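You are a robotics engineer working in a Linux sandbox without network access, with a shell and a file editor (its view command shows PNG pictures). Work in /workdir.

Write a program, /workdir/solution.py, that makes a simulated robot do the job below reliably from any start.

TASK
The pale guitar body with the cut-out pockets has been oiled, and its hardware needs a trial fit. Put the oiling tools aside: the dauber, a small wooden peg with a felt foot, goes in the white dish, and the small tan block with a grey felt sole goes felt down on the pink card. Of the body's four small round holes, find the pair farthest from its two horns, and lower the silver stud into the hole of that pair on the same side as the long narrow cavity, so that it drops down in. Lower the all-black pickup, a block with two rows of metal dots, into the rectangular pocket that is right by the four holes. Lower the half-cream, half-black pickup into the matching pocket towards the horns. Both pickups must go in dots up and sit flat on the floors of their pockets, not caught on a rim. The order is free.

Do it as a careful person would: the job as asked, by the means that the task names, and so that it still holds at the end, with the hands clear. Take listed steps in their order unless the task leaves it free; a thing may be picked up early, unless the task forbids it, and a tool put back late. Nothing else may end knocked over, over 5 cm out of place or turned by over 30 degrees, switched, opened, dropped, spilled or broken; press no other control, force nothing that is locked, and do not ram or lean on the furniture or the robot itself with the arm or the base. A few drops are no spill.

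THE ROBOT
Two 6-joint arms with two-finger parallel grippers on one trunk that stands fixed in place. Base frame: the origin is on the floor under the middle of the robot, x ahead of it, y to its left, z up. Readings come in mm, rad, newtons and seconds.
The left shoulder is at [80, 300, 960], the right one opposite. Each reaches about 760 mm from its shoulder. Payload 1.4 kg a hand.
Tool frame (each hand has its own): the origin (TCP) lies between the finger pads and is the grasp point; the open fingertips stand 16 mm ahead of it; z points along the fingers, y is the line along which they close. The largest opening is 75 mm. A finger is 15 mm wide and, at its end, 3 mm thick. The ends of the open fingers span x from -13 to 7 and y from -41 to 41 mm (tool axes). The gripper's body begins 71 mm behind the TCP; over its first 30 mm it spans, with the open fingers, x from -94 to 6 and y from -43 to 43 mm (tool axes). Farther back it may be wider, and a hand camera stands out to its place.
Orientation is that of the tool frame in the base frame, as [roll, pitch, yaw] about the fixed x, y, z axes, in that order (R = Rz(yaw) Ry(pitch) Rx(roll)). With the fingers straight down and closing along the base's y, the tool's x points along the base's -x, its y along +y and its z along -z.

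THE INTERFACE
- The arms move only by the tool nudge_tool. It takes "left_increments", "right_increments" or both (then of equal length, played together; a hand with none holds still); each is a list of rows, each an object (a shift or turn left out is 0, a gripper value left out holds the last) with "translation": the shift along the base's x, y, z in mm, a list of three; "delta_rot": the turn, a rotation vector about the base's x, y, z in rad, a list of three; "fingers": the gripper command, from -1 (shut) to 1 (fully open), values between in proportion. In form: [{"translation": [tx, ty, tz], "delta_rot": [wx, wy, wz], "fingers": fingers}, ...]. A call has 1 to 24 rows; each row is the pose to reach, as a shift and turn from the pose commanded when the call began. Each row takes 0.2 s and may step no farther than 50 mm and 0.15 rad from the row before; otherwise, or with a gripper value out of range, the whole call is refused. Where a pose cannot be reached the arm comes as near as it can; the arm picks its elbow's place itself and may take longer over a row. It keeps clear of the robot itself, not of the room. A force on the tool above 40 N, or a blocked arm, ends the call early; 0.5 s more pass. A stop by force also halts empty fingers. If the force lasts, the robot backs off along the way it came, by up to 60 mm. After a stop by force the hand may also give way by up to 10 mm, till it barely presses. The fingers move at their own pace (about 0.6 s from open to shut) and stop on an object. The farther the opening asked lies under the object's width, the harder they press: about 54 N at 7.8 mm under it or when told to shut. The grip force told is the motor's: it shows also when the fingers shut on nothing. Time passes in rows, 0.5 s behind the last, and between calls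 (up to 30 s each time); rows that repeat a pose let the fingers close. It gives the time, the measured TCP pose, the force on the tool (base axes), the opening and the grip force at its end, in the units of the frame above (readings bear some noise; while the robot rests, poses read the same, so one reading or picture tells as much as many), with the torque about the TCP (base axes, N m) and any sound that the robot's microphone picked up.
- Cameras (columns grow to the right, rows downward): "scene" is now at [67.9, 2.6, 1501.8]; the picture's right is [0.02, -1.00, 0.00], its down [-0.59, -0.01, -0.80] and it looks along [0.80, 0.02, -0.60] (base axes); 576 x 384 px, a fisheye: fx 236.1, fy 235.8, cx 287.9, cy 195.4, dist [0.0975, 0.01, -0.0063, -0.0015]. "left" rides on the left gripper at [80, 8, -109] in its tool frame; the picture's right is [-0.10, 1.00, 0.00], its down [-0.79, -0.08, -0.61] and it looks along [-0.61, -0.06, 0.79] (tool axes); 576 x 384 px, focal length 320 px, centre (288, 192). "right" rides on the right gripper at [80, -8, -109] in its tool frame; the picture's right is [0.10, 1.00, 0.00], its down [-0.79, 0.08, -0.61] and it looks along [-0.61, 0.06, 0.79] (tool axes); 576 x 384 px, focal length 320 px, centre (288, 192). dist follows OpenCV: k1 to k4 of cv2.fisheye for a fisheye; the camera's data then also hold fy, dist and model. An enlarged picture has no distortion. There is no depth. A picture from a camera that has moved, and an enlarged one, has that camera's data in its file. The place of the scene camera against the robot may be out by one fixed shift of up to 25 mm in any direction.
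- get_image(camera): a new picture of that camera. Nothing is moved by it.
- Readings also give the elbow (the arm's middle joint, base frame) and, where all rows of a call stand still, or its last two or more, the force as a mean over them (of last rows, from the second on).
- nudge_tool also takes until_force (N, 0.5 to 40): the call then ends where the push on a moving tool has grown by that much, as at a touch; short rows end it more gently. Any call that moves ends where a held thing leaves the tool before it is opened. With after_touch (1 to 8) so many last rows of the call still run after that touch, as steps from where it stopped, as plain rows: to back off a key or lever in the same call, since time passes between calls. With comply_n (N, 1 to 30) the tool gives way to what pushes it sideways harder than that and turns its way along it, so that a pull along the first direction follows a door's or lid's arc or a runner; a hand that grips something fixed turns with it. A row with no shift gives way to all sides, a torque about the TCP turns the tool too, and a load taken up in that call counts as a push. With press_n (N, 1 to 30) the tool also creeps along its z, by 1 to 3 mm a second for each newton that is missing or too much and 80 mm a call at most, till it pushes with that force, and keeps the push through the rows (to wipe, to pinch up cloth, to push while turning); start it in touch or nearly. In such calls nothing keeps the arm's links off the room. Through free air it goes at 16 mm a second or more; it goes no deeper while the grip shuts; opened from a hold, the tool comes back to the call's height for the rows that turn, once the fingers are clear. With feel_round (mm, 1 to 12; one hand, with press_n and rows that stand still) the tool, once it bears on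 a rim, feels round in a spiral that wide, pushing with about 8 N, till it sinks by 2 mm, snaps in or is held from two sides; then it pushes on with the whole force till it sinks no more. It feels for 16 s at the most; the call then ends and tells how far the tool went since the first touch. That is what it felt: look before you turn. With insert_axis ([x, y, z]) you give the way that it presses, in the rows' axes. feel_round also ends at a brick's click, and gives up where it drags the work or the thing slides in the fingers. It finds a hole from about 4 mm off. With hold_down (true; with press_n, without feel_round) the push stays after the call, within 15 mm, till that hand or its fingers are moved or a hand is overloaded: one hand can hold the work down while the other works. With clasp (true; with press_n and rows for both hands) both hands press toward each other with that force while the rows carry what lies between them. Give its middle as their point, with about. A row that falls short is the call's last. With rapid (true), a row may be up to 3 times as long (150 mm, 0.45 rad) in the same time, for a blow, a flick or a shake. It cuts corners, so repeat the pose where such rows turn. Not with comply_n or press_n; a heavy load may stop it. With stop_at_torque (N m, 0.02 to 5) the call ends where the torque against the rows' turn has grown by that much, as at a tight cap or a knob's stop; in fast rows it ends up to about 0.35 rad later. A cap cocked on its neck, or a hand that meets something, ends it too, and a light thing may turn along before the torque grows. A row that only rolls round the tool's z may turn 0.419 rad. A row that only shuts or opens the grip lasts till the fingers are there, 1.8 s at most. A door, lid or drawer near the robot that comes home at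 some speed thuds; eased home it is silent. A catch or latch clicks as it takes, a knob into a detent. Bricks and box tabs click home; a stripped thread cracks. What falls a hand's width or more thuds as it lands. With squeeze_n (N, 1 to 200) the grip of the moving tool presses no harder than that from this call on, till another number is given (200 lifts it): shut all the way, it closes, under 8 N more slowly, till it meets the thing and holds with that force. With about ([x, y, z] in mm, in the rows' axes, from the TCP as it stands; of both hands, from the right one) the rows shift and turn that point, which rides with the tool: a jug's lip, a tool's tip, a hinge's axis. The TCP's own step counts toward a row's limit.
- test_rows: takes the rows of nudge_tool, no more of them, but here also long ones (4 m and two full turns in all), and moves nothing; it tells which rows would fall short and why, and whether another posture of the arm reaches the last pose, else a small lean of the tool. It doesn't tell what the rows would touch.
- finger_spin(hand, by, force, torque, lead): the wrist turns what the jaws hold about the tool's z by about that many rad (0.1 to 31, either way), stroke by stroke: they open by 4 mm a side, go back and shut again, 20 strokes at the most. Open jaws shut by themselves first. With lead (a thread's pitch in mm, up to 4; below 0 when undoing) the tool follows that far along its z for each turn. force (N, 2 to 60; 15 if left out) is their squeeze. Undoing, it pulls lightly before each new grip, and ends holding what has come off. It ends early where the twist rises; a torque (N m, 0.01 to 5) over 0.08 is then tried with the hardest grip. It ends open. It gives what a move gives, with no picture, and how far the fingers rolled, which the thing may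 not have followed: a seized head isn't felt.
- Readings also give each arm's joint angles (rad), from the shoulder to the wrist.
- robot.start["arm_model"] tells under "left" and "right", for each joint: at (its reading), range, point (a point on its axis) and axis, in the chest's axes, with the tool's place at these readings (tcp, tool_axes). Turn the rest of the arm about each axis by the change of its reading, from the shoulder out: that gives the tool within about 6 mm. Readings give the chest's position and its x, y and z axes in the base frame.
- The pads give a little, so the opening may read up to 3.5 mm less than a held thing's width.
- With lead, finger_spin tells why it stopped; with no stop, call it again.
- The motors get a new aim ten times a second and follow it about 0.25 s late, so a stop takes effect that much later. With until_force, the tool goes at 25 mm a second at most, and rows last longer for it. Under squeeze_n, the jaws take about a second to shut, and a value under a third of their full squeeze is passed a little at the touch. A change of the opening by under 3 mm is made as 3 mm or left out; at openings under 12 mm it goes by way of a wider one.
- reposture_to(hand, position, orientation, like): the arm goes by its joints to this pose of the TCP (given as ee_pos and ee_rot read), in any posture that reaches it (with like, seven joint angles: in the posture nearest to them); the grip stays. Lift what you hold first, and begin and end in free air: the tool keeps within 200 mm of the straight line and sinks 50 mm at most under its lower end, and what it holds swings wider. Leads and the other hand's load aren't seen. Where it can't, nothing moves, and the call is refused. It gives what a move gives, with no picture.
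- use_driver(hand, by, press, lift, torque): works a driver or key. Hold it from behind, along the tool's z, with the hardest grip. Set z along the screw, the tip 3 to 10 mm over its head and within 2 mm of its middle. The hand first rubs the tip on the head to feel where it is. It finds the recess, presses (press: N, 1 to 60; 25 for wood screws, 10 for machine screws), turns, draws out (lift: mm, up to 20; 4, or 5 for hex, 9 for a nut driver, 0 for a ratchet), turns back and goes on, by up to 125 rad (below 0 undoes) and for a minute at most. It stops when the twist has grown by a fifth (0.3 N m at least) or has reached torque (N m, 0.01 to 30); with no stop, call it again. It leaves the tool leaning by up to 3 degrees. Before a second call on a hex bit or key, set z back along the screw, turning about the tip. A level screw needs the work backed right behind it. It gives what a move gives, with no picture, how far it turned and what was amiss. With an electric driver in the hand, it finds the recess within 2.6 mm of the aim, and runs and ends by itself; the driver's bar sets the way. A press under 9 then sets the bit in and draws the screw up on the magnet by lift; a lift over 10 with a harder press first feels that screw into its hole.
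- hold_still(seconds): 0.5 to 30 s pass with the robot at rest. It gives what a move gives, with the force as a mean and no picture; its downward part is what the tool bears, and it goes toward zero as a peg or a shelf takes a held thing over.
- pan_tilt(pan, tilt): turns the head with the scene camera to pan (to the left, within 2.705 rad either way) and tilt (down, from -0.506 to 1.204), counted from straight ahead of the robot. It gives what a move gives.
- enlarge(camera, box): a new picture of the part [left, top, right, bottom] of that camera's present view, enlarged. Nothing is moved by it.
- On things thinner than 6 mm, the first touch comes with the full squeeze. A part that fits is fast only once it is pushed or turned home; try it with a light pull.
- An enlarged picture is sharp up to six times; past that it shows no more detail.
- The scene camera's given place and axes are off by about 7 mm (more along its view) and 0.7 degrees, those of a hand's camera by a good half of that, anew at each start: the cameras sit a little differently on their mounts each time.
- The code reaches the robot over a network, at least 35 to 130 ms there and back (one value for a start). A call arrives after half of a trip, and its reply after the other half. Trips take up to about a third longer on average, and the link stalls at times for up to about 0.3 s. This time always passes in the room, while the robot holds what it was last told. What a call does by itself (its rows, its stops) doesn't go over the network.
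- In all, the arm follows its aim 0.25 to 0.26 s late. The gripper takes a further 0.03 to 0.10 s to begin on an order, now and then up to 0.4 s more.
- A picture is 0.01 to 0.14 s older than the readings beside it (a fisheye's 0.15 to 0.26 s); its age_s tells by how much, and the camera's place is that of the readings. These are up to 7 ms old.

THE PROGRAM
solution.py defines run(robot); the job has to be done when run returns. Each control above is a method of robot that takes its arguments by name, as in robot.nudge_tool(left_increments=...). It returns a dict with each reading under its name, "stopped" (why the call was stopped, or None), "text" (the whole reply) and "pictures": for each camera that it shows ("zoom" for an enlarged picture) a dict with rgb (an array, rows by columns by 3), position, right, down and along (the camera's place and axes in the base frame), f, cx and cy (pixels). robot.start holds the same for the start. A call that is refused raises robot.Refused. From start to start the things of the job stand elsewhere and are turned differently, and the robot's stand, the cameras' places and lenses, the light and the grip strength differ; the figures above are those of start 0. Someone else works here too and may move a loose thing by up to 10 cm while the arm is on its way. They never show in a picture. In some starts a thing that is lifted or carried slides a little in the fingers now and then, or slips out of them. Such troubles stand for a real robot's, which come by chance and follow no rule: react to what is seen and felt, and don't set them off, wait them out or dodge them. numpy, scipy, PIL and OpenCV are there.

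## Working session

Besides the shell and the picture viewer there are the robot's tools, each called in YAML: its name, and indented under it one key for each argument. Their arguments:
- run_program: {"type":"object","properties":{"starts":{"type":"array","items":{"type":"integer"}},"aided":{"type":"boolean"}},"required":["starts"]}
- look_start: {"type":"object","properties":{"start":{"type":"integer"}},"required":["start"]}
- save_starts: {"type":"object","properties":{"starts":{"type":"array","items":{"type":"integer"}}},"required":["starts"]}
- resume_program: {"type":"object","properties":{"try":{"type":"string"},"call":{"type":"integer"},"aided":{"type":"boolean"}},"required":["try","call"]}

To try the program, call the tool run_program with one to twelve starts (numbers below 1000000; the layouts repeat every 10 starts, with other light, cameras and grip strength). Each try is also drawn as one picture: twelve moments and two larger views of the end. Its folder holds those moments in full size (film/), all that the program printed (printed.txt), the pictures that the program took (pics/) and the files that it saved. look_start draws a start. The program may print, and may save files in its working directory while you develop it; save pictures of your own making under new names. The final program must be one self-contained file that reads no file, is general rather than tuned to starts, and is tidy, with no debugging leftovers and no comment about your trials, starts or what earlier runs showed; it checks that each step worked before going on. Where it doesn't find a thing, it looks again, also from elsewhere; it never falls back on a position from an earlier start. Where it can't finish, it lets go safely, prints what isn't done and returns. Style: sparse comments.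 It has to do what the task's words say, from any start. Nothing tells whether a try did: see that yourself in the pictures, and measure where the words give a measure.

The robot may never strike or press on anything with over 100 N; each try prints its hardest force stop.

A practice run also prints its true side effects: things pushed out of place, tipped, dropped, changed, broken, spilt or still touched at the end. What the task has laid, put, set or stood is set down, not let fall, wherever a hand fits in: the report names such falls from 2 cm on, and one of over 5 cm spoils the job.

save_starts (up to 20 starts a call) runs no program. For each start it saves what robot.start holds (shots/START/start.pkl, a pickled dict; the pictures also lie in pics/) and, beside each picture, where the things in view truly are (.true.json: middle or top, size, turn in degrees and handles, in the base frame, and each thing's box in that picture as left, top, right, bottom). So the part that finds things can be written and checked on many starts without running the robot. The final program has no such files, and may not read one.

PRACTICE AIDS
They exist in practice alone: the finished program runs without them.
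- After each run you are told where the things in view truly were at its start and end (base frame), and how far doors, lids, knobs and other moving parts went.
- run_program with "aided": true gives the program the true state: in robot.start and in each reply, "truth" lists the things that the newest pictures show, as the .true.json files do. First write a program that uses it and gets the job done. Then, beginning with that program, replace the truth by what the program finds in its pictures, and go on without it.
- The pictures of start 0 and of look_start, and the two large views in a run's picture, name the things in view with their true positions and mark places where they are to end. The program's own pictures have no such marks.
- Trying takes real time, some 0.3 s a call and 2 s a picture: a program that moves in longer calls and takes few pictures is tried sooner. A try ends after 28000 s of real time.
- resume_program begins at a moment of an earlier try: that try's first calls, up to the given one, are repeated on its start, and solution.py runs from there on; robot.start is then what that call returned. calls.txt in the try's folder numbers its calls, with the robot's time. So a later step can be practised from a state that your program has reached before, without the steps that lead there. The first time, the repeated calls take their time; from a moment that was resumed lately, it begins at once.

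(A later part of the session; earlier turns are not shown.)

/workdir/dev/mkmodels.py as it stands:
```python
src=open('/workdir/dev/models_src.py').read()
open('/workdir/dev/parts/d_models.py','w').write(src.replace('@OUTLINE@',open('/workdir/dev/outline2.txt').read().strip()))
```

```bash
cd /workdir; ls; ls dev dev/parts; wc -l dev/parts/*.py solution.py; cat dev/build.sh
```

```text
dev
m.png
m0.png
m1.png
pics
runs
shots
solution.py
start0
dev:
__pycache__
ba0.pkl
ba1.pkl
ba2.pkl
ba_guitar.py
ba_guitar2.py
build.sh
cams.pkl
ex.py
eyes.pkl
finger_ba.py
kin0.py
lib.py
mkmodels.py
models_src.py
mont.py
norm_guitar.py
outline.txt
outline2.txt
parts
t1.py
t2.py
t3.py
t4.py
t5.py
t6.py
tracer.py
truth.pkl
vis0.py

dev/parts:
a_geom.py
c_vision.py
d_models.py
e_arm.py
f_world.py
g_job.py
   124 dev/parts/a_geom.py
   183 dev/parts/c_vision.py
   121 dev/parts/d_models.py
   178 dev/parts/e_arm.py
   271 dev/parts/f_world.py
   227 dev/parts/g_job.py
  1166 solution.py
  2270 total
#!/bin/bash
cd /workdir/dev; python3 mkmodels.py
if [ "$1" = final ]; then cat parts/*.py > ../solution.py; else cat parts/*.py tracer.py > ../solution.py; fi
python3 -m pyflakes ../solution.py 2>/dev/null; python3 -c "import ast;ast.parse(open('../solution.py').read())"
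```

```bash
cd /workdir; cat dev/parts/a_geom.py dev/parts/c_vision.py
```

```text
"""Trial fit of guitar hardware: clears away the oiling tools, then seats a stud and two pickups."""
import itertools
from collections import namedtuple

import cv2
import numpy as np
from scipy.linalg import block_diag
from scipy.spatial.transform import Rotation

UP = np.array([0.0, 0.0, 1.0])
DEG = np.pi / 180


class Failed(Exception):
    pass


# ---------------------------------------------------------------- geometry (mm, rad, 4 x 4 poses)

def pose(at=(0, 0, 0), rot=None):
    T = np.eye(4)
    T[:3, 3] = at
    if rot is not None:
        T[:3, :3] = turn(rot) if np.ndim(rot) == 1 else rot
    return T


def turn(vector):
    return cv2.Rodrigues(np.asarray(vector, float))[0]


def turn_between(A, B):
    return Rotation.from_matrix(B[:3, :3] @ A[:3, :3].T).as_rotvec()


def inv(T):
    return pose(-T[:3, :3].T @ T[:3, 3], T[:3, :3].T)


def apply(T, points):
    return np.asarray(points) @ T[:3, :3].T + T[:3, 3]


def nudged(T, twist):
    """T shifted by twist[:3] and turned about its own origin by twist[3:], both in the outer axes."""
    return pose(T[:3, 3] + twist[:3], turn(twist[3:]) @ T[:3, :3])


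def twist_between(A, B):
    return np.r_[B[:3, 3] - A[:3, 3], turn_between(A, B)]


def raised(T, height):
    return pose(T[:3, 3] + height * UP, T[:3, :3])


def unit(v):
    return v / np.maximum(np.linalg.norm(v, axis=-1, keepdims=True), 1e-9)


def wrap(angle):
    return (angle + np.pi) % (2 * np.pi) - np.pi


def bearing(v):
    return np.arctan2(v[1], v[0])


def lean_of(T):
    return np.arccos(np.clip(T[2, 2], -1, 1))


def spread(*sigmas):
    return np.diag(np.square(np.hstack(sigmas)))


def hand_axes(heading, tilt):
    """Tool axes with a level closing line and the fingers tilted from straight down towards the heading."""
    z = np.array([np.sin(tilt) * np.cos(heading), np.sin(tilt) * np.sin(heading), -np.cos(tilt)])
    y = np.array([-np.sin(heading), np.cos(heading), 0.0])
    return np.c_[np.cross(y, z), y, z]


def ring(radius, z, centre=(0, 0), count=24):
    a = np.arange(count) * 2 * np.pi / count
    return np.c_[centre[0] + radius * np.cos(a), centre[1] + radius * np.sin(a), np.full(count, z)]


def lathe(*profile):
    return np.vstack([ring(radius, z) for radius, z in profile])


def rounded(length, width, radius, z, y=0.0):
    a = np.linspace(0, np.pi / 2, 5)
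    corner = np.c_[length / 2 - radius * (1 - np.cos(a)), width / 2 - radius * (1 - np.sin(a))]
    half = np.vstack([corner, corner[::-1] * [-1, 1]])
    return np.c_[np.vstack([half, -half]) + [0, y], np.full(20, z)]


def slab(length, width, radius, low, high, y=0.0):
    return np.vstack([rounded(length, width, radius, z, y) for z in (low, high)])


def box(xs, ys, zs):
    return np.array(list(itertools.product(xs, ys, zs)), float)


def along(line, step):
    """Evenly spaced points of a polyline, with its direction at each."""
    run = np.r_[0, np.cumsum(np.linalg.norm(np.diff(line, axis=0), axis=1))]
    count = max(int(run[-1] / step), 1)
    s = (np.arange(count) + 0.5) * run[-1] / count
    i = np.clip(np.searchsorted(run, s) - 1, 0, len(line) - 2)
    direction = unit(line[i + 1] - line[i])
    return line[i] + direction * (s - run[i])[:, None], direction


def closed(line):
    return np.vstack([line, line[:1]])


def widened(image, radius):
    size = 2 * int(round(radius)) + 1
    return cv2.dilate(image, cv2.getStructuringElement(cv2.MORPH_ELLIPSE, (size, size)))


# ---------------------------------------------------------------- pictures and edge fitting

class View:
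    """One pinhole picture, prepared for edge search."""

    def __init__(self, picture):
        self.rgb = np.ascontiguousarray(picture["rgb"], np.uint8)
        self.f = float(picture["f"])
        self.centre = np.array([picture["cx"], picture["cy"]]) - 0.5
        self.size = np.array(self.rgb.shape[1::-1])
        u, _, v = np.linalg.svd(np.array([picture["right"], picture["down"], picture["along"]]).T)
        self.told = pose(picture["position"], u @ v)
        lab = cv2.cvtColor(self.rgb.astype(np.float32) / 255, cv2.COLOR_RGB2Lab)
        self.lab = np.dstack([cv2.GaussianBlur(lab[..., 0], (0, 0), 0.8), cv2.GaussianBlur(lab[..., 1:], (0, 0), 1.3)])
        self.hidden = np.zeros(self.rgb.shape[:2], np.uint8)

    def pixels(self, points):
        return self.centre + self.f * points[..., :2] / np.maximum(points[..., 2:], 5.0)

    def rays(self, pixels):
        pixels = np.atleast_2d(pixels)
        return np.c_[(pixels - self.centre) / self.f, np.ones(len(pixels))]

    def inside(self, pixels, margin=4):
        return ((pixels >= margin) & (pixels < self.size - 1 - margin)).all(-1)

    def sample(self, image, pixels):
        pixels = pixels.astype(np.float32)
        return cv2.remap(image, pixels[..., 0], pixels[..., 1], cv2.INTER_LINEAR, borderMode=cv2.BORDER_REPLICATE)

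    def cover(self, solids, margin=3):
        """Mask of convex solids given in the camera's frame."""
        mask = np.zeros(self.rgb.shape[:2], np.uint8)
        for solid in solids:
            solid = solid[solid[:, 2] > 10]
            if len(solid) > 2:
                corners = np.clip(self.pixels(solid), -9999, 9999).round().astype(np.int32)
                cv2.fillConvexPoly(mask, cv2.convexHull(corners), 1)
        return cv2.dilate(mask, np.ones((2 * margin + 1,) * 2, np.uint8))


class Edges:
    """Edge points of a model in one view; the outside lies to the left of each direction in the picture.

    A point's shade is the Lab change expected on the way out, or zero where any change will do.
    """

    def __init__(self, view, T, points, directions, shades, hidden=None):
        seen = apply(T, points)
        pixels = view.pixels(seen)
        keep = view.inside(pixels) & (seen[:, 2] > 20)
        at = pixels[keep].round().astype(int)
        free = view.hidden[at[:, 1], at[:, 0]] == 0
        keep[keep] = free if hidden is None else free & (hidden[at[:, 1], at[:, 0]] == 0)
        self.view, self.points, self.shades, self.pixels = view, points[keep], shades[keep], pixels[keep]
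        ahead = unit(view.pixels(apply(T, self.points + 0.05 * directions[keep])) - self.pixels)
        self.normals = np.c_[ahead[:, 1], -ahead[:, 0]]

    def motions(self, T):
        """How each point's pixel moves with a twist of the model in the camera's axes."""
        seen = apply(T, self.points)
        shift = np.zeros((len(seen), 2, 3))
        shift[:, 0, 0] = shift[:, 1, 1] = 1
        shift[:, :, 2] = -seen[:, :2] / seen[:, 2:]
        shift *= self.view.f / seen[:, 2, None, None]
        return np.dstack([shift, np.cross((seen - T[:3, 3])[:, None], shift)])

    def strength(self, change):
        expected = np.einsum("n...c,nc->n...", change, self.shades)
        free = ~self.shades.any(1)
        expected[free] = np.linalg.norm(change[free] * [1, 1.5, 1.5], axis=-1)
        return expected

    def search(self, reach):
        """Distance along each normal to the likeliest edge, and that edge's contrast."""
        steps = np.arange(-reach - 1, reach + 1.01, 0.5)
        line = self.pixels[:, None] + self.normals[:, None] * steps[:, None]
        side = self.normals[:, None, ::-1] * [1, -1]
        profile = sum(self.view.sample(self.view.lab, line + k * side) for k in (-1.2, 0, 1.2)) / 3
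        slope, steps = self.strength(profile[:, 2:] - profile[:, :-2]), steps[2:-2]
        before, here, after = slope[:, :-2], slope[:, 1:-1], slope[:, 2:]
        merit = np.where((here > before) & (here >= after), np.clip(here, 0, 10), 0)
        merit = merit * np.exp(-0.5 * (steps / reach) ** 2)
        best = np.arange(len(merit)), merit.argmax(1)
        a, b, c = before[best], here[best], after[best]
        offset = np.clip(0.25 * (a - c) / np.minimum(a - 2 * b + c, -1e-6), -0.5, 0.5)
        return steps[best[1]] + offset, np.where(merit[best] > 0, b, 0)

    def best_shift(self, reach, step):
        """The picture shift that lays these edges best on the picture's own."""
        if len(self.points) < 8:
            return np.zeros(2)
        smooth = cv2.GaussianBlur(self.view.lab, (0, 0), 0.6 * step)
        grid = np.arange(-(reach // step), reach // step + 1) * step
        shifts = np.array(list(itertools.product(grid, grid)), float)
        spots = self.pixels[:, None] + shifts
        across = 0.5 * step * self.normals[:, None]
        change = self.view.sample(smooth, spots + across) - self.view.sample(smooth, spots - across)
        across = across[..., ::-1] * [1, -1]
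        lengthwise = self.view.sample(smooth, spots + across) - self.view.sample(smooth, spots - across)
        slope = self.strength(change)
        merit = slope / (np.abs(slope) + 2 * np.linalg.norm(lengthwise, axis=-1) + 1.5)
        merit = (merit * self.view.inside(spots) * (self.view.sample(self.view.hidden, spots) == 0)).mean(0)
        return shifts[merit.argmax()]


Fit = namedtuple("Fit", "x cov share hits")


def fit(views, model, place, prior, reaches, shift=None, start=None):
    """Finds the parameters x, with the prior N(0, prior), that lay a model's edges on pictures of one camera.

    place(x) is the model's pose in the camera's frame; shift = (reach, step) first slides it over the first picture.
    """
    x = np.zeros(len(prior)) if start is None else np.array(start, float)
    known = np.linalg.inv(prior)
    T = place(x)
    twists = np.array([twist_between(T, place(x + d)) / d.sum() for d in np.diag(1e-3 * np.sqrt(np.diag(prior)))]).T
    if shift:
        edges = model(views[0], T)
        goal = edges.pixels + edges.best_shift(*shift)
        for _ in range(3 if len(goal) else 0):
            T = place(x)
            J = edges.motions(T).reshape(-1, 6) @ twists
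            miss = (goal - views[0].pixels(apply(T, edges.points))).ravel()
            weight = 2.0 / len(goal)
            x = x + np.linalg.solve(known + weight * J.T @ J, weight * J.T @ miss - known @ x)
    for reach in reaches:
        T = place(x)
        A, b, hits, count = known.copy(), -known @ x, 0, 0
        for view in views:
            edges = model(view, T)
            if len(edges.points) < 3:
                continue
            miss, contrast = edges.search(reach)
            J = np.einsum("nij,ni->nj", edges.motions(T), edges.normals) @ twists
            trust = (contrast > 0.8) * np.minimum(contrast / 4, 1) / (1 + (3 * miss / reach) ** 2) ** 2
            # Neighbouring points share their errors, so many of them count no more than a few dozen.
            weight = trust / (0.15 * reach ** 2) * min(1, 60 / len(miss))
            A += J.T @ (J * weight[:, None])
            b += J.T @ (weight * miss)
            hits += int(((contrast > 1.2) & (np.abs(miss) < max(1.3, view.f / 800))).sum())
            count += len(miss)
        x = x + np.linalg.solve(A, b)
    return Fit(x, np.linalg.inv(A), hits / max(count, 1), hits)


class Shape:
    """A thing as convex solids, each with the shade of its outline, and marks that show from above."""

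    def __init__(self, solids, marks=()):
        self.solids = [solid for solid, _ in solids]
        self.shades = [shade for _, shade in solids]
        self.marks = marks
        self.points = np.vstack(self.solids)

    def outline(self, view, T):
        hulls = []
        for solid in self.solids:
            pixels = view.pixels(apply(T, solid)).astype(np.float32)
            order = cv2.convexHull(pixels, clockwise=False, returnPoints=False)[:, 0]
            hulls.append((solid[order], pixels[order]))
        spacing = max(0.5, 3.0 * T[2, 3] / view.f)
        found = []
        for k, ((corners, _), shade) in enumerate(zip(hulls, self.shades)):
            if shade is None:
                continue
            points, directions = along(closed(corners), spacing)
            pixels = view.pixels(apply(T, points))
            keep = np.ones(len(points), bool)
            for _, other in hulls[:k] + hulls[k + 1:]:
                sides = unit(np.roll(other, -1, 0) - other)
                offset = pixels[:, None] - other
                keep &= (sides[:, 0] * offset[..., 1] - sides[:, 1] * offset[..., 0]).min(1) < 0.3
            found.append((points[keep], directions[keep], np.tile(shade, (keep.sum(), 1))))
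        eye = inv(T)[:3, 3]
        for line, shade in self.marks:
            if unit(eye - line[0])[2] > 0.25:
                points, directions = along(closed(line[::-1]), spacing)
                found.append((points, directions, np.tile(shade, (len(points), 1))))
        return [np.vstack(column).astype(float) for column in zip(*found)]
```

```bash
cd /workdir; cat dev/parts/e_arm.py; cat dev/models_src.py
```

```text
# ---------------------------------------------------------------- the arms

PAD = np.array([-1.5, 0, 7.0])  # the middle of the pads' ends, where things are taken


def finger_edges(gap):
    points, directions = [], []
    for side in (1, -1):
        line = FINGER * [1, side, 1] + [0, side * gap / 2, 0]
        for a, b, count in zip(line, line[1:], (12, 12, 2, 5, 12)):
            points.append(np.linspace(a + 0.15 * (b - a), b - 0.15 * (b - a), count))
            directions.append(np.tile(-side * unit(b - a), (count, 1)))
    points = np.vstack(points)
    return points, np.vstack(directions), np.tile(LIGHTER, (len(points), 1)).astype(float)


def hand_solids(gap):
    """The fingers and the gripper's body as convex solids in the tool's frame."""
    tip = np.vstack([FINGER[1:], [[-6, 2.8, 15.6], [-27, 6, -12], [6, 0, -12]]])
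    root = np.vstack([FINGER[[0, 1, 5]], [[6, 0, -12], [6, 0, -71], [6, 25, -71], [-60, 0, -71], [-60, 25, -71]]])
    fingers = [part * [1, side, 1] + [0, side * gap / 2, 0] for side in (1, -1) for part in (tip, root)]
    return fingers + [box((-94, 6), (-43, 43), (-101, -71))]


class Arm:
    """One arm. The world's frame is the one the head camera sees; the arm learns how its readings differ from it."""

    UPPER, FORE, WRIST = 264.0, 252.2, 74.0
    WRIST_CENTRE = np.array([-43.6, 0, -166.5])
    # Errors: the base's twist, joints two to five, droop with reach, the tool's twist, and a twist that holds nearby.
    PRIOR = spread([15, 15, 4], np.array([0.3, 0.3, 1.0]) * DEG, np.array([0.4, 0.5, 0.8, 0.8, 0.2]) * DEG,
                   [4] * 3, [3 * DEG] * 3, [2] * 3, [0.3 * DEG] * 3)

    def __init__(self, robot, side):
        self.robot, self.side, self.state = robot, side, robot.start
        self.sign = 1 if side == "left" else -1
        self.shoulder = np.array([60.0, 300.0 * self.sign, 960.0])
        self.lens = View(robot.start["pictures"][side])
        self.told_mount = self.mount = inv(self.reading) @ self.lens.told
        self.error, self.cov = np.zeros(len(self.PRIOR)), self.PRIOR.copy()
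        self.last_look = self.reading
        self.calibrated = False
        self.held = self.hold = None

    @property
    def reading(self):
        axes = Rotation.from_euler("xyz", self.state[self.side + "_ee_rot"]).as_matrix()
        return pose(self.state[self.side + "_ee_pos"], axes)

    @property
    def gap(self):
        return self.state[self.side + "_finger_gap"]

    @property
    def tool(self):
        return self.corrected(self.reading)

    def azimuth(self, point):
        return bearing(point[:2] - self.shoulder[:2])

    def posture(self, reading):
        """Places and axes of joints two to five, and how much room the tightest joint has left (rad)."""
        centre = apply(reading, self.WRIST_CENTRE)
        azimuth = self.azimuth(centre)
        out, across = np.array([np.cos(azimuth), np.sin(azimuth), 0]), np.array([-np.sin(azimuth), np.cos(azimuth), 0])
        fingers = reading[:3, 2]
        link = unit(fingers - (fingers @ across) * across)
        shoulder, wrist = self.shoulder + 20 * out, centre - self.WRIST * link
        span = np.linalg.norm(wrist - shoulder)
        straight = (span ** 2 - self.UPPER ** 2 - self.FORE ** 2) / (2 * self.UPPER * self.FORE)
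        bend = np.arccos(np.clip(straight, -1, 1))
        upper = np.arctan2((wrist - shoulder) @ out, wrist[2] - shoulder[2]) - bend * self.FORE / (self.UPPER + self.FORE)
        elbow = shoulder + self.UPPER * (np.sin(upper) * out + np.cos(upper) * UP)
        pitch = wrap(np.arctan2(link @ out, link[2]) - upper - bend) - 0.24
        hinge = np.cross(across, link)
        roll = np.arctan2(hinge @ reading[:3, 1], hinge @ reading[:3, 0])
        room = min(bend - 0.25 - 5 * max(straight - 1, 0), 2.7 - bend, 4 * (1.51 - abs(pitch)), 2.0 - abs(roll),
                   1.35 - abs(np.arcsin(fingers @ across)), 2 * (upper + 0.6))
        return [(shoulder, across), (elbow, across), (wrist, across), (centre, hinge)], room

    def nearness(self, reading):
        twist = twist_between(self.last_look, reading)
        return np.exp(-(np.linalg.norm(twist[:3]) + 150 * np.linalg.norm(twist[3:])) / 250)

    def arrive(self, reading):
        """Lets the error that held near the last look fade on the way to this one."""
        fade = np.r_[np.ones(17), np.full(6, min(self.nearness(reading), 0.99))]
        self.error = fade * self.error
        self.cov = np.outer(fade, fade) * self.cov + (1 - fade ** 2) * self.PRIOR
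        self.last_look = reading

    def corrector(self, reading):
        """The tool's pose in the world at this reading, as a function of the errors."""
        at = reading[:3, 3]
        screws = [np.r_[np.cross(axis, at - point), axis] for point, axis in self.posture(reading)[0]]
        screws = np.array(screws + [screws[0] * (np.linalg.norm((at - self.shoulder)[:2]) - 500) / 100])
        near = self.nearness(reading)

        def corrected(error):
            base = nudged(pose(self.shoulder), error[:6]) @ pose(-self.shoulder)
            return base @ nudged(reading, error[6:11] @ screws + near * error[17:]) @ pose(error[11:14], error[14:17])
        return corrected

    def corrected(self, reading):
        return self.corrector(reading)(self.error)

    def reading_for(self, T):
        reading = T
        for _ in range(3):
            reading = reading @ inv(self.corrected(reading)) @ T
        return reading

    def room(self, T):
        base = nudged(pose(self.shoulder), self.error[:6]) @ pose(-self.shoulder)
        return self.posture(inv(base) @ T @ inv(pose(self.error[11:14], self.error[14:17])))[1]

    def eased(self, T):
        """T with the fingers tilted outward as far as it takes to be in reach."""
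        azimuth = self.azimuth(T[:3, 3])
        tilts = [nudged(T, np.r_[0, 0, 0, np.sin(azimuth), -np.cos(azimuth), 0] * k * DEG) for k in range(25)]
        return max(tilts, key=lambda tilted: min(self.room(tilted), 0.2))

    def body(self, gap):
        """Points on the fingers, the gripper and the camera, in the tool's frame."""
        camera = apply(self.mount, box((-13, 0, 13), (-13, 13), (-28, -14, 0)))
        lines = [FINGER * [1, side, 1] + [0, side * gap / 2, 0] for side in (1, -1)]
        lines += [box([6], [side * gap / 2], (15, -71)) for side in (1, -1)]
        return np.vstack([camera, *hand_solids(gap), *(along(line, 5)[0] for line in lines)])

    def send(self, poses, gap=None, **options):
        """Plays readings to be reached, as steps from the present reading, so the arm's steady lag cancels."""
        start = self.reading
        rows = [{"translation": t[:3].tolist(), "delta_rot": t[3:].tolist()}
                for t in (twist_between(start, T) for T in poses)]
        for row in rows if gap is not None else ():
            row["fingers"] = float(np.clip(gap / 37.5 - 1, -1, 1))
        self.state = self.robot.nudge_tool(**{self.side + "_increments": rows}, **options)
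        if self.state["stopped"] and not options:
            raise Failed(f"the {self.side} arm was stopped: {self.state['stopped']}")

    def path(self, start, goal, step):
        """Readings between two, along an arc round the shoulder."""
        swing = wrap(self.azimuth(goal[:3, 3]) - self.azimuth(start[:3, 3]))

        def swung(T, angle):
            return pose(self.shoulder, angle * UP) @ pose(-self.shoulder) @ T
        twist = twist_between(start, swung(goal, -swing))
        radius = max(np.linalg.norm(T[:2, 3] - self.shoulder[:2]) for T in (start, goal))
        length = np.hypot(np.linalg.norm(twist[:3]), radius * swing)
        count = int(max(length / step, (np.linalg.norm(twist[3:]) + abs(swing)) / 0.11)) + 1
        return [swung(nudged(start, s * twist), s * swing) for s in np.arange(1, count + 1) / count]

    def travel(self, *goals, step=35, gap=None):
        poses = [self.reading]
        for goal in goals:
            poses += self.path(poses[-1], goal, step)
        for first in range(1, len(poses), 24):
            shift = twist_between(poses[first - 1], self.reading)
            self.send([nudged(T, shift) for T in poses[first:first + 24]], gap)

    def move(self, *goals, **options):
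        self.travel(*map(self.reading_for, goals), **options)

    def settle(self, goal, across=1.0, height=1.5, angle=0.8 * DEG, tries=5):
        for _ in range(tries):
            miss = twist_between(self.tool, goal)
            if np.linalg.norm(miss[:2]) < across and abs(miss[2]) < height and np.linalg.norm(miss[3:]) < angle:
                return True
            self.move(nudged(self.tool, 0.8 * miss), step=8)
        return False

    def set_gap(self, gap):
        self.send([self.reading] * 2, gap)

    def park(self):
        self.travel(pose((300, 560 * self.sign, 1100), hand_axes(48 * DEG * self.sign, 35 * DEG)), step=40)


# ---------------------------------------------------------------- the things of the job, each in its own frame

BENCH, TOP, FLOOR = 900.0, 942.0, 924.0  # heights of the bench, the guitar's top and its pickup pockets' floors
ANY, LIGHTER, DARKER = (0, 0, 0), (1, 0, 0), (-1, 0, 0)

# Edge of the guitar's top face in tenths of a millimetre; the horns point along -y, the long cavity lies at -x.
CONTOUR = np.array([pair.split(",") for pair in """
@OUTLINE@
""".split()], float) / 10
HOLES = np.array([[-47.0, 85.6], [34.4, 87.3], [-42.6, 41.5], [31.1, 49.3]])
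HOLE_RADIUS = 4.9

# Seen edges of one finger in the tool's frame, with y counted outward from its pad.
FINGER = np.array([[5.99, 25.02, -53.7], [5.78, 7.59, -11.8], [5.62, 2.79, 15.63], [5.27, 0, 15.07], [-5.99, 0, 15.0],
                   [-26.58, 0.24, -9.74]])


def guitar_edges(step):
    rims = [closed(ring(HOLE_RADIUS, 0, hole)[::-1]) for hole in HOLES]
    lines = [along(closed(np.c_[CONTOUR, np.zeros(len(CONTOUR))]), step)] + [along(rim, step / 2) for rim in rims]
    points, directions = (np.vstack(column) for column in zip(*lines))
    return points, -directions, np.tile(DARKER, (len(points), 1)).astype(float)


GUITAR_EDGES = guitar_edges(3.0)
BRIDGE_POCKET = pose((-4.8, 1.6, FLOOR - TOP), 1.0 * DEG * UP)
NECK_POCKET = pose((-3.3, -97.3, FLOOR - TOP), 0.7 * DEG * UP)
STUD_HOLE = pose((*HOLES[0], 916 - TOP))


def guitar_relief():
    """Heights over the guitar's own frame, a millimetre to the cell, with its origin at cell (250, 250)."""
    top = cv2.fillPoly(np.zeros((500, 500), np.uint8), [(CONTOUR[:, ::-1] + 250).round().astype(np.int32)], 1)
    body = cv2.morphologyEx(top, cv2.MORPH_CLOSE, cv2.getStructuringElement(cv2.MORPH_ELLIPSE, (61, 61)))
    relief = np.where(body, 911.0, BENCH)
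    relief[208:284, 230:274] = relief[210:285, 131:174] = FLOOR
    relief[219:274, 72:162] = 911.0
    return np.where(top, TOP, relief).astype(np.float32)


RELIEF = guitar_relief()

# Tints against the bench's colour (logarithms of green, red over green, blue over green) and their spreads.
TINTS = {"orange": ((-0.6, 0.21, -0.46), (0.5, 0.09, 0.11)), "tan": ((-0.05, 0.08, -0.22), (0.25, 0.05, 0.07)),
         "white": ((-0.15, -0.09, 0.06), (0.25, 0.035, 0.035)), "pink": ((-0.08, 0.2, 0.24), (0.4, 0.12, 0.08)),
         "black": ((-1.0, -0.11, 0.11), (0.6, 0.05, 0.05)), "cream": ((0.2, -0.08, -0.04), (0.25, 0.07, 0.045)),
         "chrome": ((-0.5, -0.09, 0.06), (0.7, 0.045, 0.045)), "steel": ((-0.5, -0.01, -0.01), (0.22, 0.06, 0.06))}
WOOD = (0.3, -0.3, -0.9)


class Thing:
    """period: the turn about its upright after which it looks the same (0 if round). probes: (points, tint, weight).

    grips: (heading in its own frame, width), taken at grip_height.
    """

    def __init__(self, name, shape, probes, period, foot, grips=(), grip_height=0.0):
        self.name, self.shape, self.probes, self.period, self.foot = name, shape, probes, period, foot
        self.grips, self.grip_height = grips, grip_height
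        self.T = None


def pickup(name, half):
    dots = [(ring(2.4, 18.4, (9.93 * i, y), 10), ANY) for i in np.arange(6) - 2.5 for y in (-8.65, 8.65)]
    bobbins = [(slab(65.7, 16.7, 8.35, 15.8, 18.4, y), shade)
               for y, shade in ((-8.7, LIGHTER), (8.7, LIGHTER if half == "black" else ANY))]
    rows = [box((-27, -10, 10, 27), (4 * side, 13 * side), [18.4]) for side in (-1, 1)]
    probes = [(rows[0], "black", 0.5), (rows[1], half, 0.5), (rounded(96, 66, 25, 18.4)[::2], "black", -1.3)]
    return Thing(name, Shape([(slab(66, 33.5, 6.8, 1.6, 15.8), LIGHTER)] + bobbins, dots), probes,
                 np.pi if half == "black" else 2 * np.pi, 12, ((0, 34), (np.pi / 2, 66)), 19.5)


def make_things():
    stud = Shape([(lathe((3.9, 0), (4.55, 1), (4.55, 24.9)), ANY), (lathe((3.2, 24.9), (3.2, 31.8)), ANY),
                  (lathe((6.45, 31.8), (6.45, 34.6), (3.7, 36.5)), ANY)])
    dauber = Shape([(lathe((13, 0), (13, 10)), ANY), (lathe((13, 10), (13, 17.7), (11.4, 20.5), (7.7, 25.7)), WOOD),
                    (lathe((7, 25.7), (8.95, 59.8), (5.2, 63.8)), WOOD)])
    block = Shape([(slab(60, 40, 1.5, 0, 6), ANY),
                   (np.vstack([slab(52.5, 31.5, 0.5, 6, 32), slab(59.2, 38.2, 3.2, 10, 28)]), WOOD)])
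    dish = Shape([(lathe((26.4, 0), (36.8, 33), (36.8, 36.3)), ANY)], [(ring(34.2, 36.3), ANY)])
    card = Shape([(slab(127, 76, 0.5, 0.5, 1.8), (0, -0.8, 0.6))])
    return (
        Thing("dauber", dauber, [(box([0], [0], (22, 32, 42, 52, 62)), "orange", 1),
                                 (box([0], (-18, 18), (40, 60)), "orange", -1)], 0, 0, ((0, 17.5),), 53),
        Thing("felt block", block, [(box((-22, 0, 22), (-12, 12), [32]), "tan", 1),
                                    (np.vstack([box((-38, 38), (-12, 12), [32]), box([0], (-28, 28), [32])]), "tan", -1)],
              np.pi, 12, ((0, 39), (np.pi / 2, 59)), 23),
        pickup("cream and black pickup", "cream"),
        pickup("black pickup", "black"),
        Thing("stud", stud, [(box([0], [0], (4, 9, 14, 19)), "steel", 0.5), (ring(3, 36, count=4), "chrome", 0.5),
                             (box([0], (-10, 10), (10, 20)), "steel", -0.4), (ring(11, 36, count=6), "chrome", -0.5)],
              0, 0, ((0, 13),), 33.2),
        Thing("white dish", dish, [(np.vstack([ring(12, 36, count=4), ring(27, 36, count=8)]), "white", 1),
                                   (ring(50, 36, count=8), "white", -1)], 0, 12),
        Thing("pink card", card, [(box((-55, 0, 55), (-30, 30), [2]), "pink", 1),
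                                  (box((-75, 0, 75), (-50, 50), [2]), "pink", -1)], np.pi, 12))
```

```bash
cd /workdir; cat dev/parts/f_world.py
```

```text
# ---------------------------------------------------------------- what stands where

class World:
    """The bench as the head camera and the hand cameras see it."""

    CORNER, CELLS = np.array([320.0, -740.0]), (300, 740)  # the mapped area, 2 mm to the cell

    def __init__(self, robot):
        self.robot = robot
        self.things = make_things()
        self.guitar = self.lens = self.plan = None
        self.eye_error = np.eye(4)
        cells = np.indices(self.CELLS).transpose(1, 2, 0)
        self.grid = np.dstack([self.CORNER + 2.0 * cells, np.full(self.CELLS, BENCH)])

    def ground(self, points):
        cell = np.clip(apply(inv(self.guitar), points)[..., :2] + 250.5, 0, 499).astype(int)
        return RELIEF[cell[..., 0], cell[..., 1]]

    def heights(self, margin, but=None):
        """Height map of the guitar and the known things, widened by the margin."""
        heights = self.ground(self.grid)
        for thing in self.things:
            if thing.T is not None and thing is not but:
                points = apply(thing.T, thing.shape.points)
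                corners = ((points[:, :2] - self.CORNER)[:, ::-1] / 2).round().astype(np.int32)
                patch = cv2.fillConvexPoly(np.zeros_like(heights), cv2.convexHull(corners), points[:, 2].max())
                heights = np.maximum(heights, patch)
        return widened(heights, margin / 2)

    def cell(self, points):
        cell = np.clip((points[..., :2] - self.CORNER) / 2 + 0.5, 0, np.array(self.CELLS) - 1).astype(int)
        return cell[..., 0], cell[..., 1]

    def clearance(self, heights, points):
        return (points[..., 2] - heights[self.cell(points)]).min()

    def support(self, thing, T):
        return self.ground(ring(thing.foot, 0, T[:2, 3], 12)).max()

    def guitar_model(self, view, T):
        tall = [apply(thing.T, thing.shape.points) for thing in self.things if thing.T is not None]
        hidden = view.cover([apply(T @ inv(self.guitar), points) for points in tall if points[:, 2].max() > TOP + 3])
        return Edges(view, T, *GUITAR_EDGES, hidden)

    def model(self, thing, near):
        """A thing's edges, less those that the guitar or other things hide while it stands near that pose."""
        def edges(view, T):
            points, directions, shades = thing.shape.outline(view, T)
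            camera = T @ inv(near)
            eye, at = inv(camera)[:3, 3], apply(near, points)
            rays = at[:, None] + unit(eye - at)[:, None] * np.arange(5.0, 120, 4)[:, None]
            seen = (self.ground(rays) < rays[..., 2] + 1).all(1)
            distance = np.linalg.norm((near[:3, 3] - eye)[:2])
            before = [apply(camera @ other.T, other.shape.points) for other in self.things
                      if other.T is not None and other is not thing and other.grips
                      and (np.linalg.norm((other.T[:3, 3] - eye)[:2]) < distance - 15 or other.T[2, 3] > near[2, 3] + 1)]
            return Edges(view, T, points[seen], directions[seen], shades[seen], view.cover(before))
        return edges

    # ---- head camera

    def aim_head(self, pan=0.0, tilt=0.8):
        self.robot.pan_tilt(pan=pan, tilt=tilt)
        self.lens = self.robot.get_image(camera="scene")["pictures"]["scene"]

    def head_view(self, centre, reach):
        """Enlarged picture of the head camera round a point."""
        lens = self.lens
        eye = View(lens).told @ self.eye_error
        seen = apply(inv(eye), centre)
        K = np.array([[lens["f"], 0, lens["cx"]], [0, lens["fy"], lens["cy"]], [0, 0, 1]])
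        middle = cv2.fisheye.distortPoints((seen[:2] / seen[2]).reshape(1, 1, 2), K, np.array(lens["dist"]))[0, 0]
        half = max(1.05 * lens["f"] * reach / np.linalg.norm(seen), 36)
        middle = np.clip(middle, half, np.array(lens["rgb"].shape[1::-1]) - half)
        reply = self.robot.enlarge(camera="scene", box=[int(v) for v in np.r_[middle - half, middle + half]])
        return View(reply["pictures"]["zoom"])

    def take_tiles(self):
        return [self.head_view(np.array([580.0, y, BENCH]), 270) for y in (-150, 150, -480, 480)]

    def plan_view(self, tiles):
        """The tiles joined into one picture that looks straight down, a millimetre of bench to the pixel."""
        eye = tiles[0].told @ self.eye_error
        rows, columns = np.indices((2 * self.CELLS[0] + 60, 2 * self.CELLS[1]))
        points = np.dstack([self.CORNER[0] + rows, self.CORNER[1] + columns, np.full(rows.shape, BENCH)])
        seen = apply(inv(eye), points)
        total, weights = 0, 1e-6
        for tile in tiles:
            pixels = tile.pixels(seen)
            weight = np.clip(np.minimum(pixels, tile.size - 1 - pixels).min(-1), 0, None)[..., None] ** 4
            total, weights = total + weight * tile.sample(tile.rgb, pixels), weights + weight
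        cy, cx = eye[:2, 3] - self.CORNER + 0.5
        view = View({"rgb": total / weights + 0.5, "f": eye[2, 3] - BENCH, "cx": cx, "cy": cy, "position": eye[:3, 3],
                     "right": [0, 1, 0], "down": [1, 0, 0], "along": [0, 0, -1]})
        logs = np.log(cv2.GaussianBlur(view.rgb.astype(np.float32), (0, 0), 0.8) + 8)
        tint = np.dstack([logs[..., 1], logs[..., 0] - logs[..., 1], logs[..., 2] - logs[..., 1]])
        view.tint = tint - np.median(tint[140:420:4, 140:-140:4], (0, 1))
        return view

    def match_guitar(self, plan):
        """Rough pose of the guitar, from sliding and turning its outline over the plan view."""
        cells = self.grid[::2, ::2] + [0, 0, TOP - BENCH]
        light = plan.sample(cv2.GaussianBlur(plan.tint[..., 0], (0, 0), 4), plan.pixels(apply(inv(plan.told), cells)))
        slope = np.dstack(np.gradient(light))
        slope = cv2.GaussianBlur(slope / (np.linalg.norm(slope, axis=2, keepdims=True) + 0.03), (0, 0), 1.2)
        slope = np.pad(slope, ((60, 60), (60, 60), (0, 0)))
        matches = []
        for yaw in np.arange(0, 360, 4) * DEG:
            points, directions = (part @ turn(yaw * UP).T for part in GUITAR_EDGES[:2])
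            pattern = np.zeros((121, 121, 2), np.float32)
            np.add.at(pattern, tuple((points[:, :2].T / 4 + 60.5).astype(int)), np.cross(directions, UP)[:, :2])
            merit = cv2.matchTemplate(slope, pattern, cv2.TM_CCORR)
            matches.append((merit.max(), pose(cells[np.unravel_index(merit.argmax(), merit.shape)], yaw * UP)))
        return max(matches, key=lambda match: match[0])[1]

    def survey(self):
        """Looks over the whole bench. The guitar, level and of known size, also corrects the camera's place."""
        tiles = self.take_tiles()
        if self.guitar is None:
            self.guitar = self.match_guitar(self.plan_view(tiles))
            prior = spread([20] * 3, [0.7 * DEG] * 3, [3, 3, 0.01, 1e-5, 1e-5, 5 * DEG])
        else:
            prior = spread([0.3] * 3, [0.02 * DEG] * 3, [10, 10, 0.01, 1e-5, 1e-5, 3 * DEG])
        eye = tiles[0].told @ self.eye_error
        found = fit(tiles[:2], self.guitar_model, lambda x: inv(nudged(eye, x[:6])) @ nudged(self.guitar, x[6:]), prior,
                    [14, 14, 10, 10, 8, 6, 4, 3, 2])
        if found.share < 0.7:
            self.guitar = None
            raise Failed("the guitar body is not to be seen")
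        self.eye_error = inv(tiles[0].told) @ nudged(eye, found.x[:6])
        self.guitar = nudged(self.guitar, found.x[6:])
        self.plan = self.plan_view(tiles)

    def candidates(self, thing, count):
        """Poses at which the plan view has the thing's colours, the likeliest first."""
        plan, step = self.plan, 1 if thing.foot < 10 else 2
        likeness = {tint: np.exp(-0.5 * (((plan.tint - np.float32(TINTS[tint][0])) / np.float32(TINTS[tint][1])) ** 2).sum(2))
                    for _, tint, _ in thing.probes}
        spots = np.dstack([self.grid[..., :2], widened(self.ground(self.grid), thing.foot / 2)])[::step, ::step]
        seen = apply(inv(plan.told), spots).astype(np.float32)
        turns = [turn(yaw * UP) for yaw in np.arange(0, max(thing.period, DEG), 15 * DEG)]
        merit = np.zeros((len(turns), *spots.shape[:2]), np.float32)
        for (k, R), (points, tint, weight) in itertools.product(enumerate(turns), thing.probes):
            for offset in np.float32(points @ R.T @ plan.told[:3, :3]):
                merit[k] += weight / len(points) * plan.sample(likeness[tint], plan.pixels(seen + offset))
        best, found = merit.max(0), []
        for _ in range(count):
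            at = np.unravel_index(best.argmax(), best.shape)
            found.append((best[at], pose(spots[at], turns[merit[(slice(None), *at)].argmax()])))
            best[np.linalg.norm(spots[..., :2] - spots[at][:2], axis=2) < 20] = -1
        return found

    def refine(self, thing, T, view, eye, reach=6):
        """The thing's pose on its support near T, and the share of its edges that the view shows there."""
        scale = view.f / np.linalg.norm(T[:3, 3] - eye[:3, 3])
        prior = spread([reach, reach, 0.1], [1e-4, 1e-4, 8 * DEG if thing.period else 1e-4])
        found = fit([view], self.model(thing, T), lambda x: inv(eye) @ nudged(T, x), prior, [6, 6, 4, 4, 3, 2],
                    (int(reach * scale) + 2, 2))
        return nudged(T, found.x), found.share * (found.hits > 12)

    def inspect(self, thing, T):
        view = self.head_view(T[:3, 3], 90)
        return self.refine(thing, T, view, view.told @ self.eye_error)

    def search(self, thing):
        thing.T = None
        rated = []
        for merit, T in self.candidates(thing, 5):
            T, share = self.refine(thing, T, self.plan, self.plan.told)
            if merit > 0.2 and share > 0.4:
                rated.append((merit + 2 * share, T))
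        best = max((rating for rating, _ in rated), default=0)
        seen = [self.inspect(thing, T) for rating, T in rated if rating > best - 0.3]
        T, share = max(seen, key=lambda entry: entry[1], default=(None, 0))
        thing.T = T if share > 0.6 else None
        return thing.T is not None

    def locate(self, thing):
        """Finds a thing where it was, else anywhere on the bench, else with the head turned to either side."""
        if thing.T is not None:
            T, share = self.inspect(thing, thing.T)
            if share > 0.7:
                thing.T = T
                return
        for pan in (0.0, 0.25, -0.25):
            if pan:
                self.aim_head(pan)
            self.survey()
            found = self.search(thing)
            if pan:
                self.aim_head()
            if found:
                return
        raise Failed(f"the {thing.name} is not to be seen")

    # ---- hand cameras

    def hand_view(self, arm, points=None):
        """A picture of the hand's camera, enlarged round the points if there are any."""
        if points is None:
            view = View(self.robot.get_image(camera=arm.side)["pictures"][arm.side])
        else:
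            pixels = arm.lens.pixels(apply(inv(arm.tool @ arm.mount), points))
            low, high = pixels.min(0), pixels.max(0)
            half = arm.lens.size / 2 * np.clip(((high - low + 36) / arm.lens.size).max(), 0.2, 1)
            middle = np.clip((low + high) / 2, half, arm.lens.size - half)
            reply = self.robot.enlarge(camera=arm.side, box=[int(v) for v in np.r_[middle - half, middle + half]])
            view = View(reply["pictures"]["zoom"])
        view.hidden = view.cover([apply(inv(arm.mount), solid) for solid in hand_solids(arm.gap)], int(view.f / 120))
        return view

    def sight(self, arm, views, model, T, prior, reach, rolls=(0,)):
        """Fits a model standing near T together with the arm's errors. Returns its pose, or None if it isn't there."""
        reading = views[0].told @ inv(arm.told_mount)
        arm.arrive(reading)
        corrected, n = arm.corrector(reading), len(arm.error)
        starts = [np.r_[np.zeros(14), roll * arm.mount[:3, 2], np.zeros(n - 11)] for roll in rolls]
        reaches = [12, 12, 8] * (len(rolls) > 1) + [8, 8, 6, 4, 4, 3, 2]
        found = max((fit(views, model, lambda x: inv(corrected(arm.error + x[:n]) @ arm.mount) @ nudged(T, x[n:]),
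                         block_diag(arm.cov, prior), reaches, (reach, 3), start) for start in starts),
                    key=lambda result: result.hits)
        if found.share < 0.55 or found.hits < 25:
            return None
        arm.error, arm.cov = arm.error + found.x[:n], found.cov[:n, :n]
        return nudged(T, found.x[n:])

    def sight_guitar(self, arm, views, reach=18, rolls=(0,)):
        prior = spread([0.2] * 3, [0.05 * DEG] * 3)
        return self.sight(arm, views, self.guitar_model, self.guitar, prior, reach, rolls) is not None

    def sight_thing(self, arm, thing, view, reach):
        prior = spread([reach / 2, reach / 2, 0.5], [0.2 * DEG, 0.2 * DEG, 6 * DEG if thing.period else 1e-4])
        distance = np.linalg.norm(thing.T[:3, 3] - (arm.tool @ arm.mount)[:3, 3])
        T = self.sight(arm, [view], self.model(thing, thing.T), thing.T, prior, int(reach * view.f / distance))
        if T is None:
            raise Failed(f"the {thing.name} is not where it was")
        thing.T = pose([*T[:2, 3], thing.T[2, 3]], turn_between(thing.T, T)[2] * UP) @ pose(rot=thing.T[:3, :3])

    def sight_held(self, arm, view):
        """Measures how the thing lies in the fingers: between the pads it can only slide and swing."""
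        thing = arm.held
        prior = spread([3, 0.5, 3], np.array([0.7, 4, 0.7]) * DEG)
        pivot = pose(PAD)
        own = inv(pivot) @ arm.hold
        found = fit([view], self.model(thing, arm.tool @ arm.hold), lambda x: inv(arm.mount) @ nudged(pivot, x) @ own,
                    prior, [10, 10, 8, 6, 4, 4, 3, 2], (int(8 * view.f / 140), 3))
        if found.share < 0.5 or found.hits < 25:
            raise Failed(f"the {thing.name} does not lie in the fingers as it should")
        arm.hold = nudged(pivot, found.x) @ own
        thing.T = arm.tool @ arm.hold

    def calibrate(self, arm):
        """Finds the hand's camera against its own fingers, then the arm's errors against the guitar."""
        offset = self.guitar[:3, 3] - arm.shoulder
        at = arm.shoulder + unit(offset * [1, 1, 0]) * min(np.linalg.norm(offset[:2]) - 150, 470)
        for height in (110, 80, 140):
            arm.move(arm.eased(pose([*at[:2], TOP + height], hand_axes(arm.azimuth(at), 25 * DEG))), gap=75)
            view = self.hand_view(arm)
            hidden, view.hidden = view.hidden, np.zeros_like(view.hidden)
            edges = finger_edges(arm.gap)
            found = fit([view], lambda v, T: Edges(v, T, *edges), lambda x: inv(nudged(arm.told_mount, x)),
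                        spread([5] * 3, [0.4 * DEG] * 3), [20, 20, 14, 10, 8, 6, 4, 3, 2], (20, 2))
            if found.share > 0.6:
                arm.mount, view.hidden = nudged(arm.told_mount, found.x), hidden
                if self.sight_guitar(arm, [view], 66, np.arange(-2, 3) * 3 * DEG):
                    arm.calibrated = True
                    return
        raise Failed(f"the {arm.side} hand's camera does not find its bearings")
```

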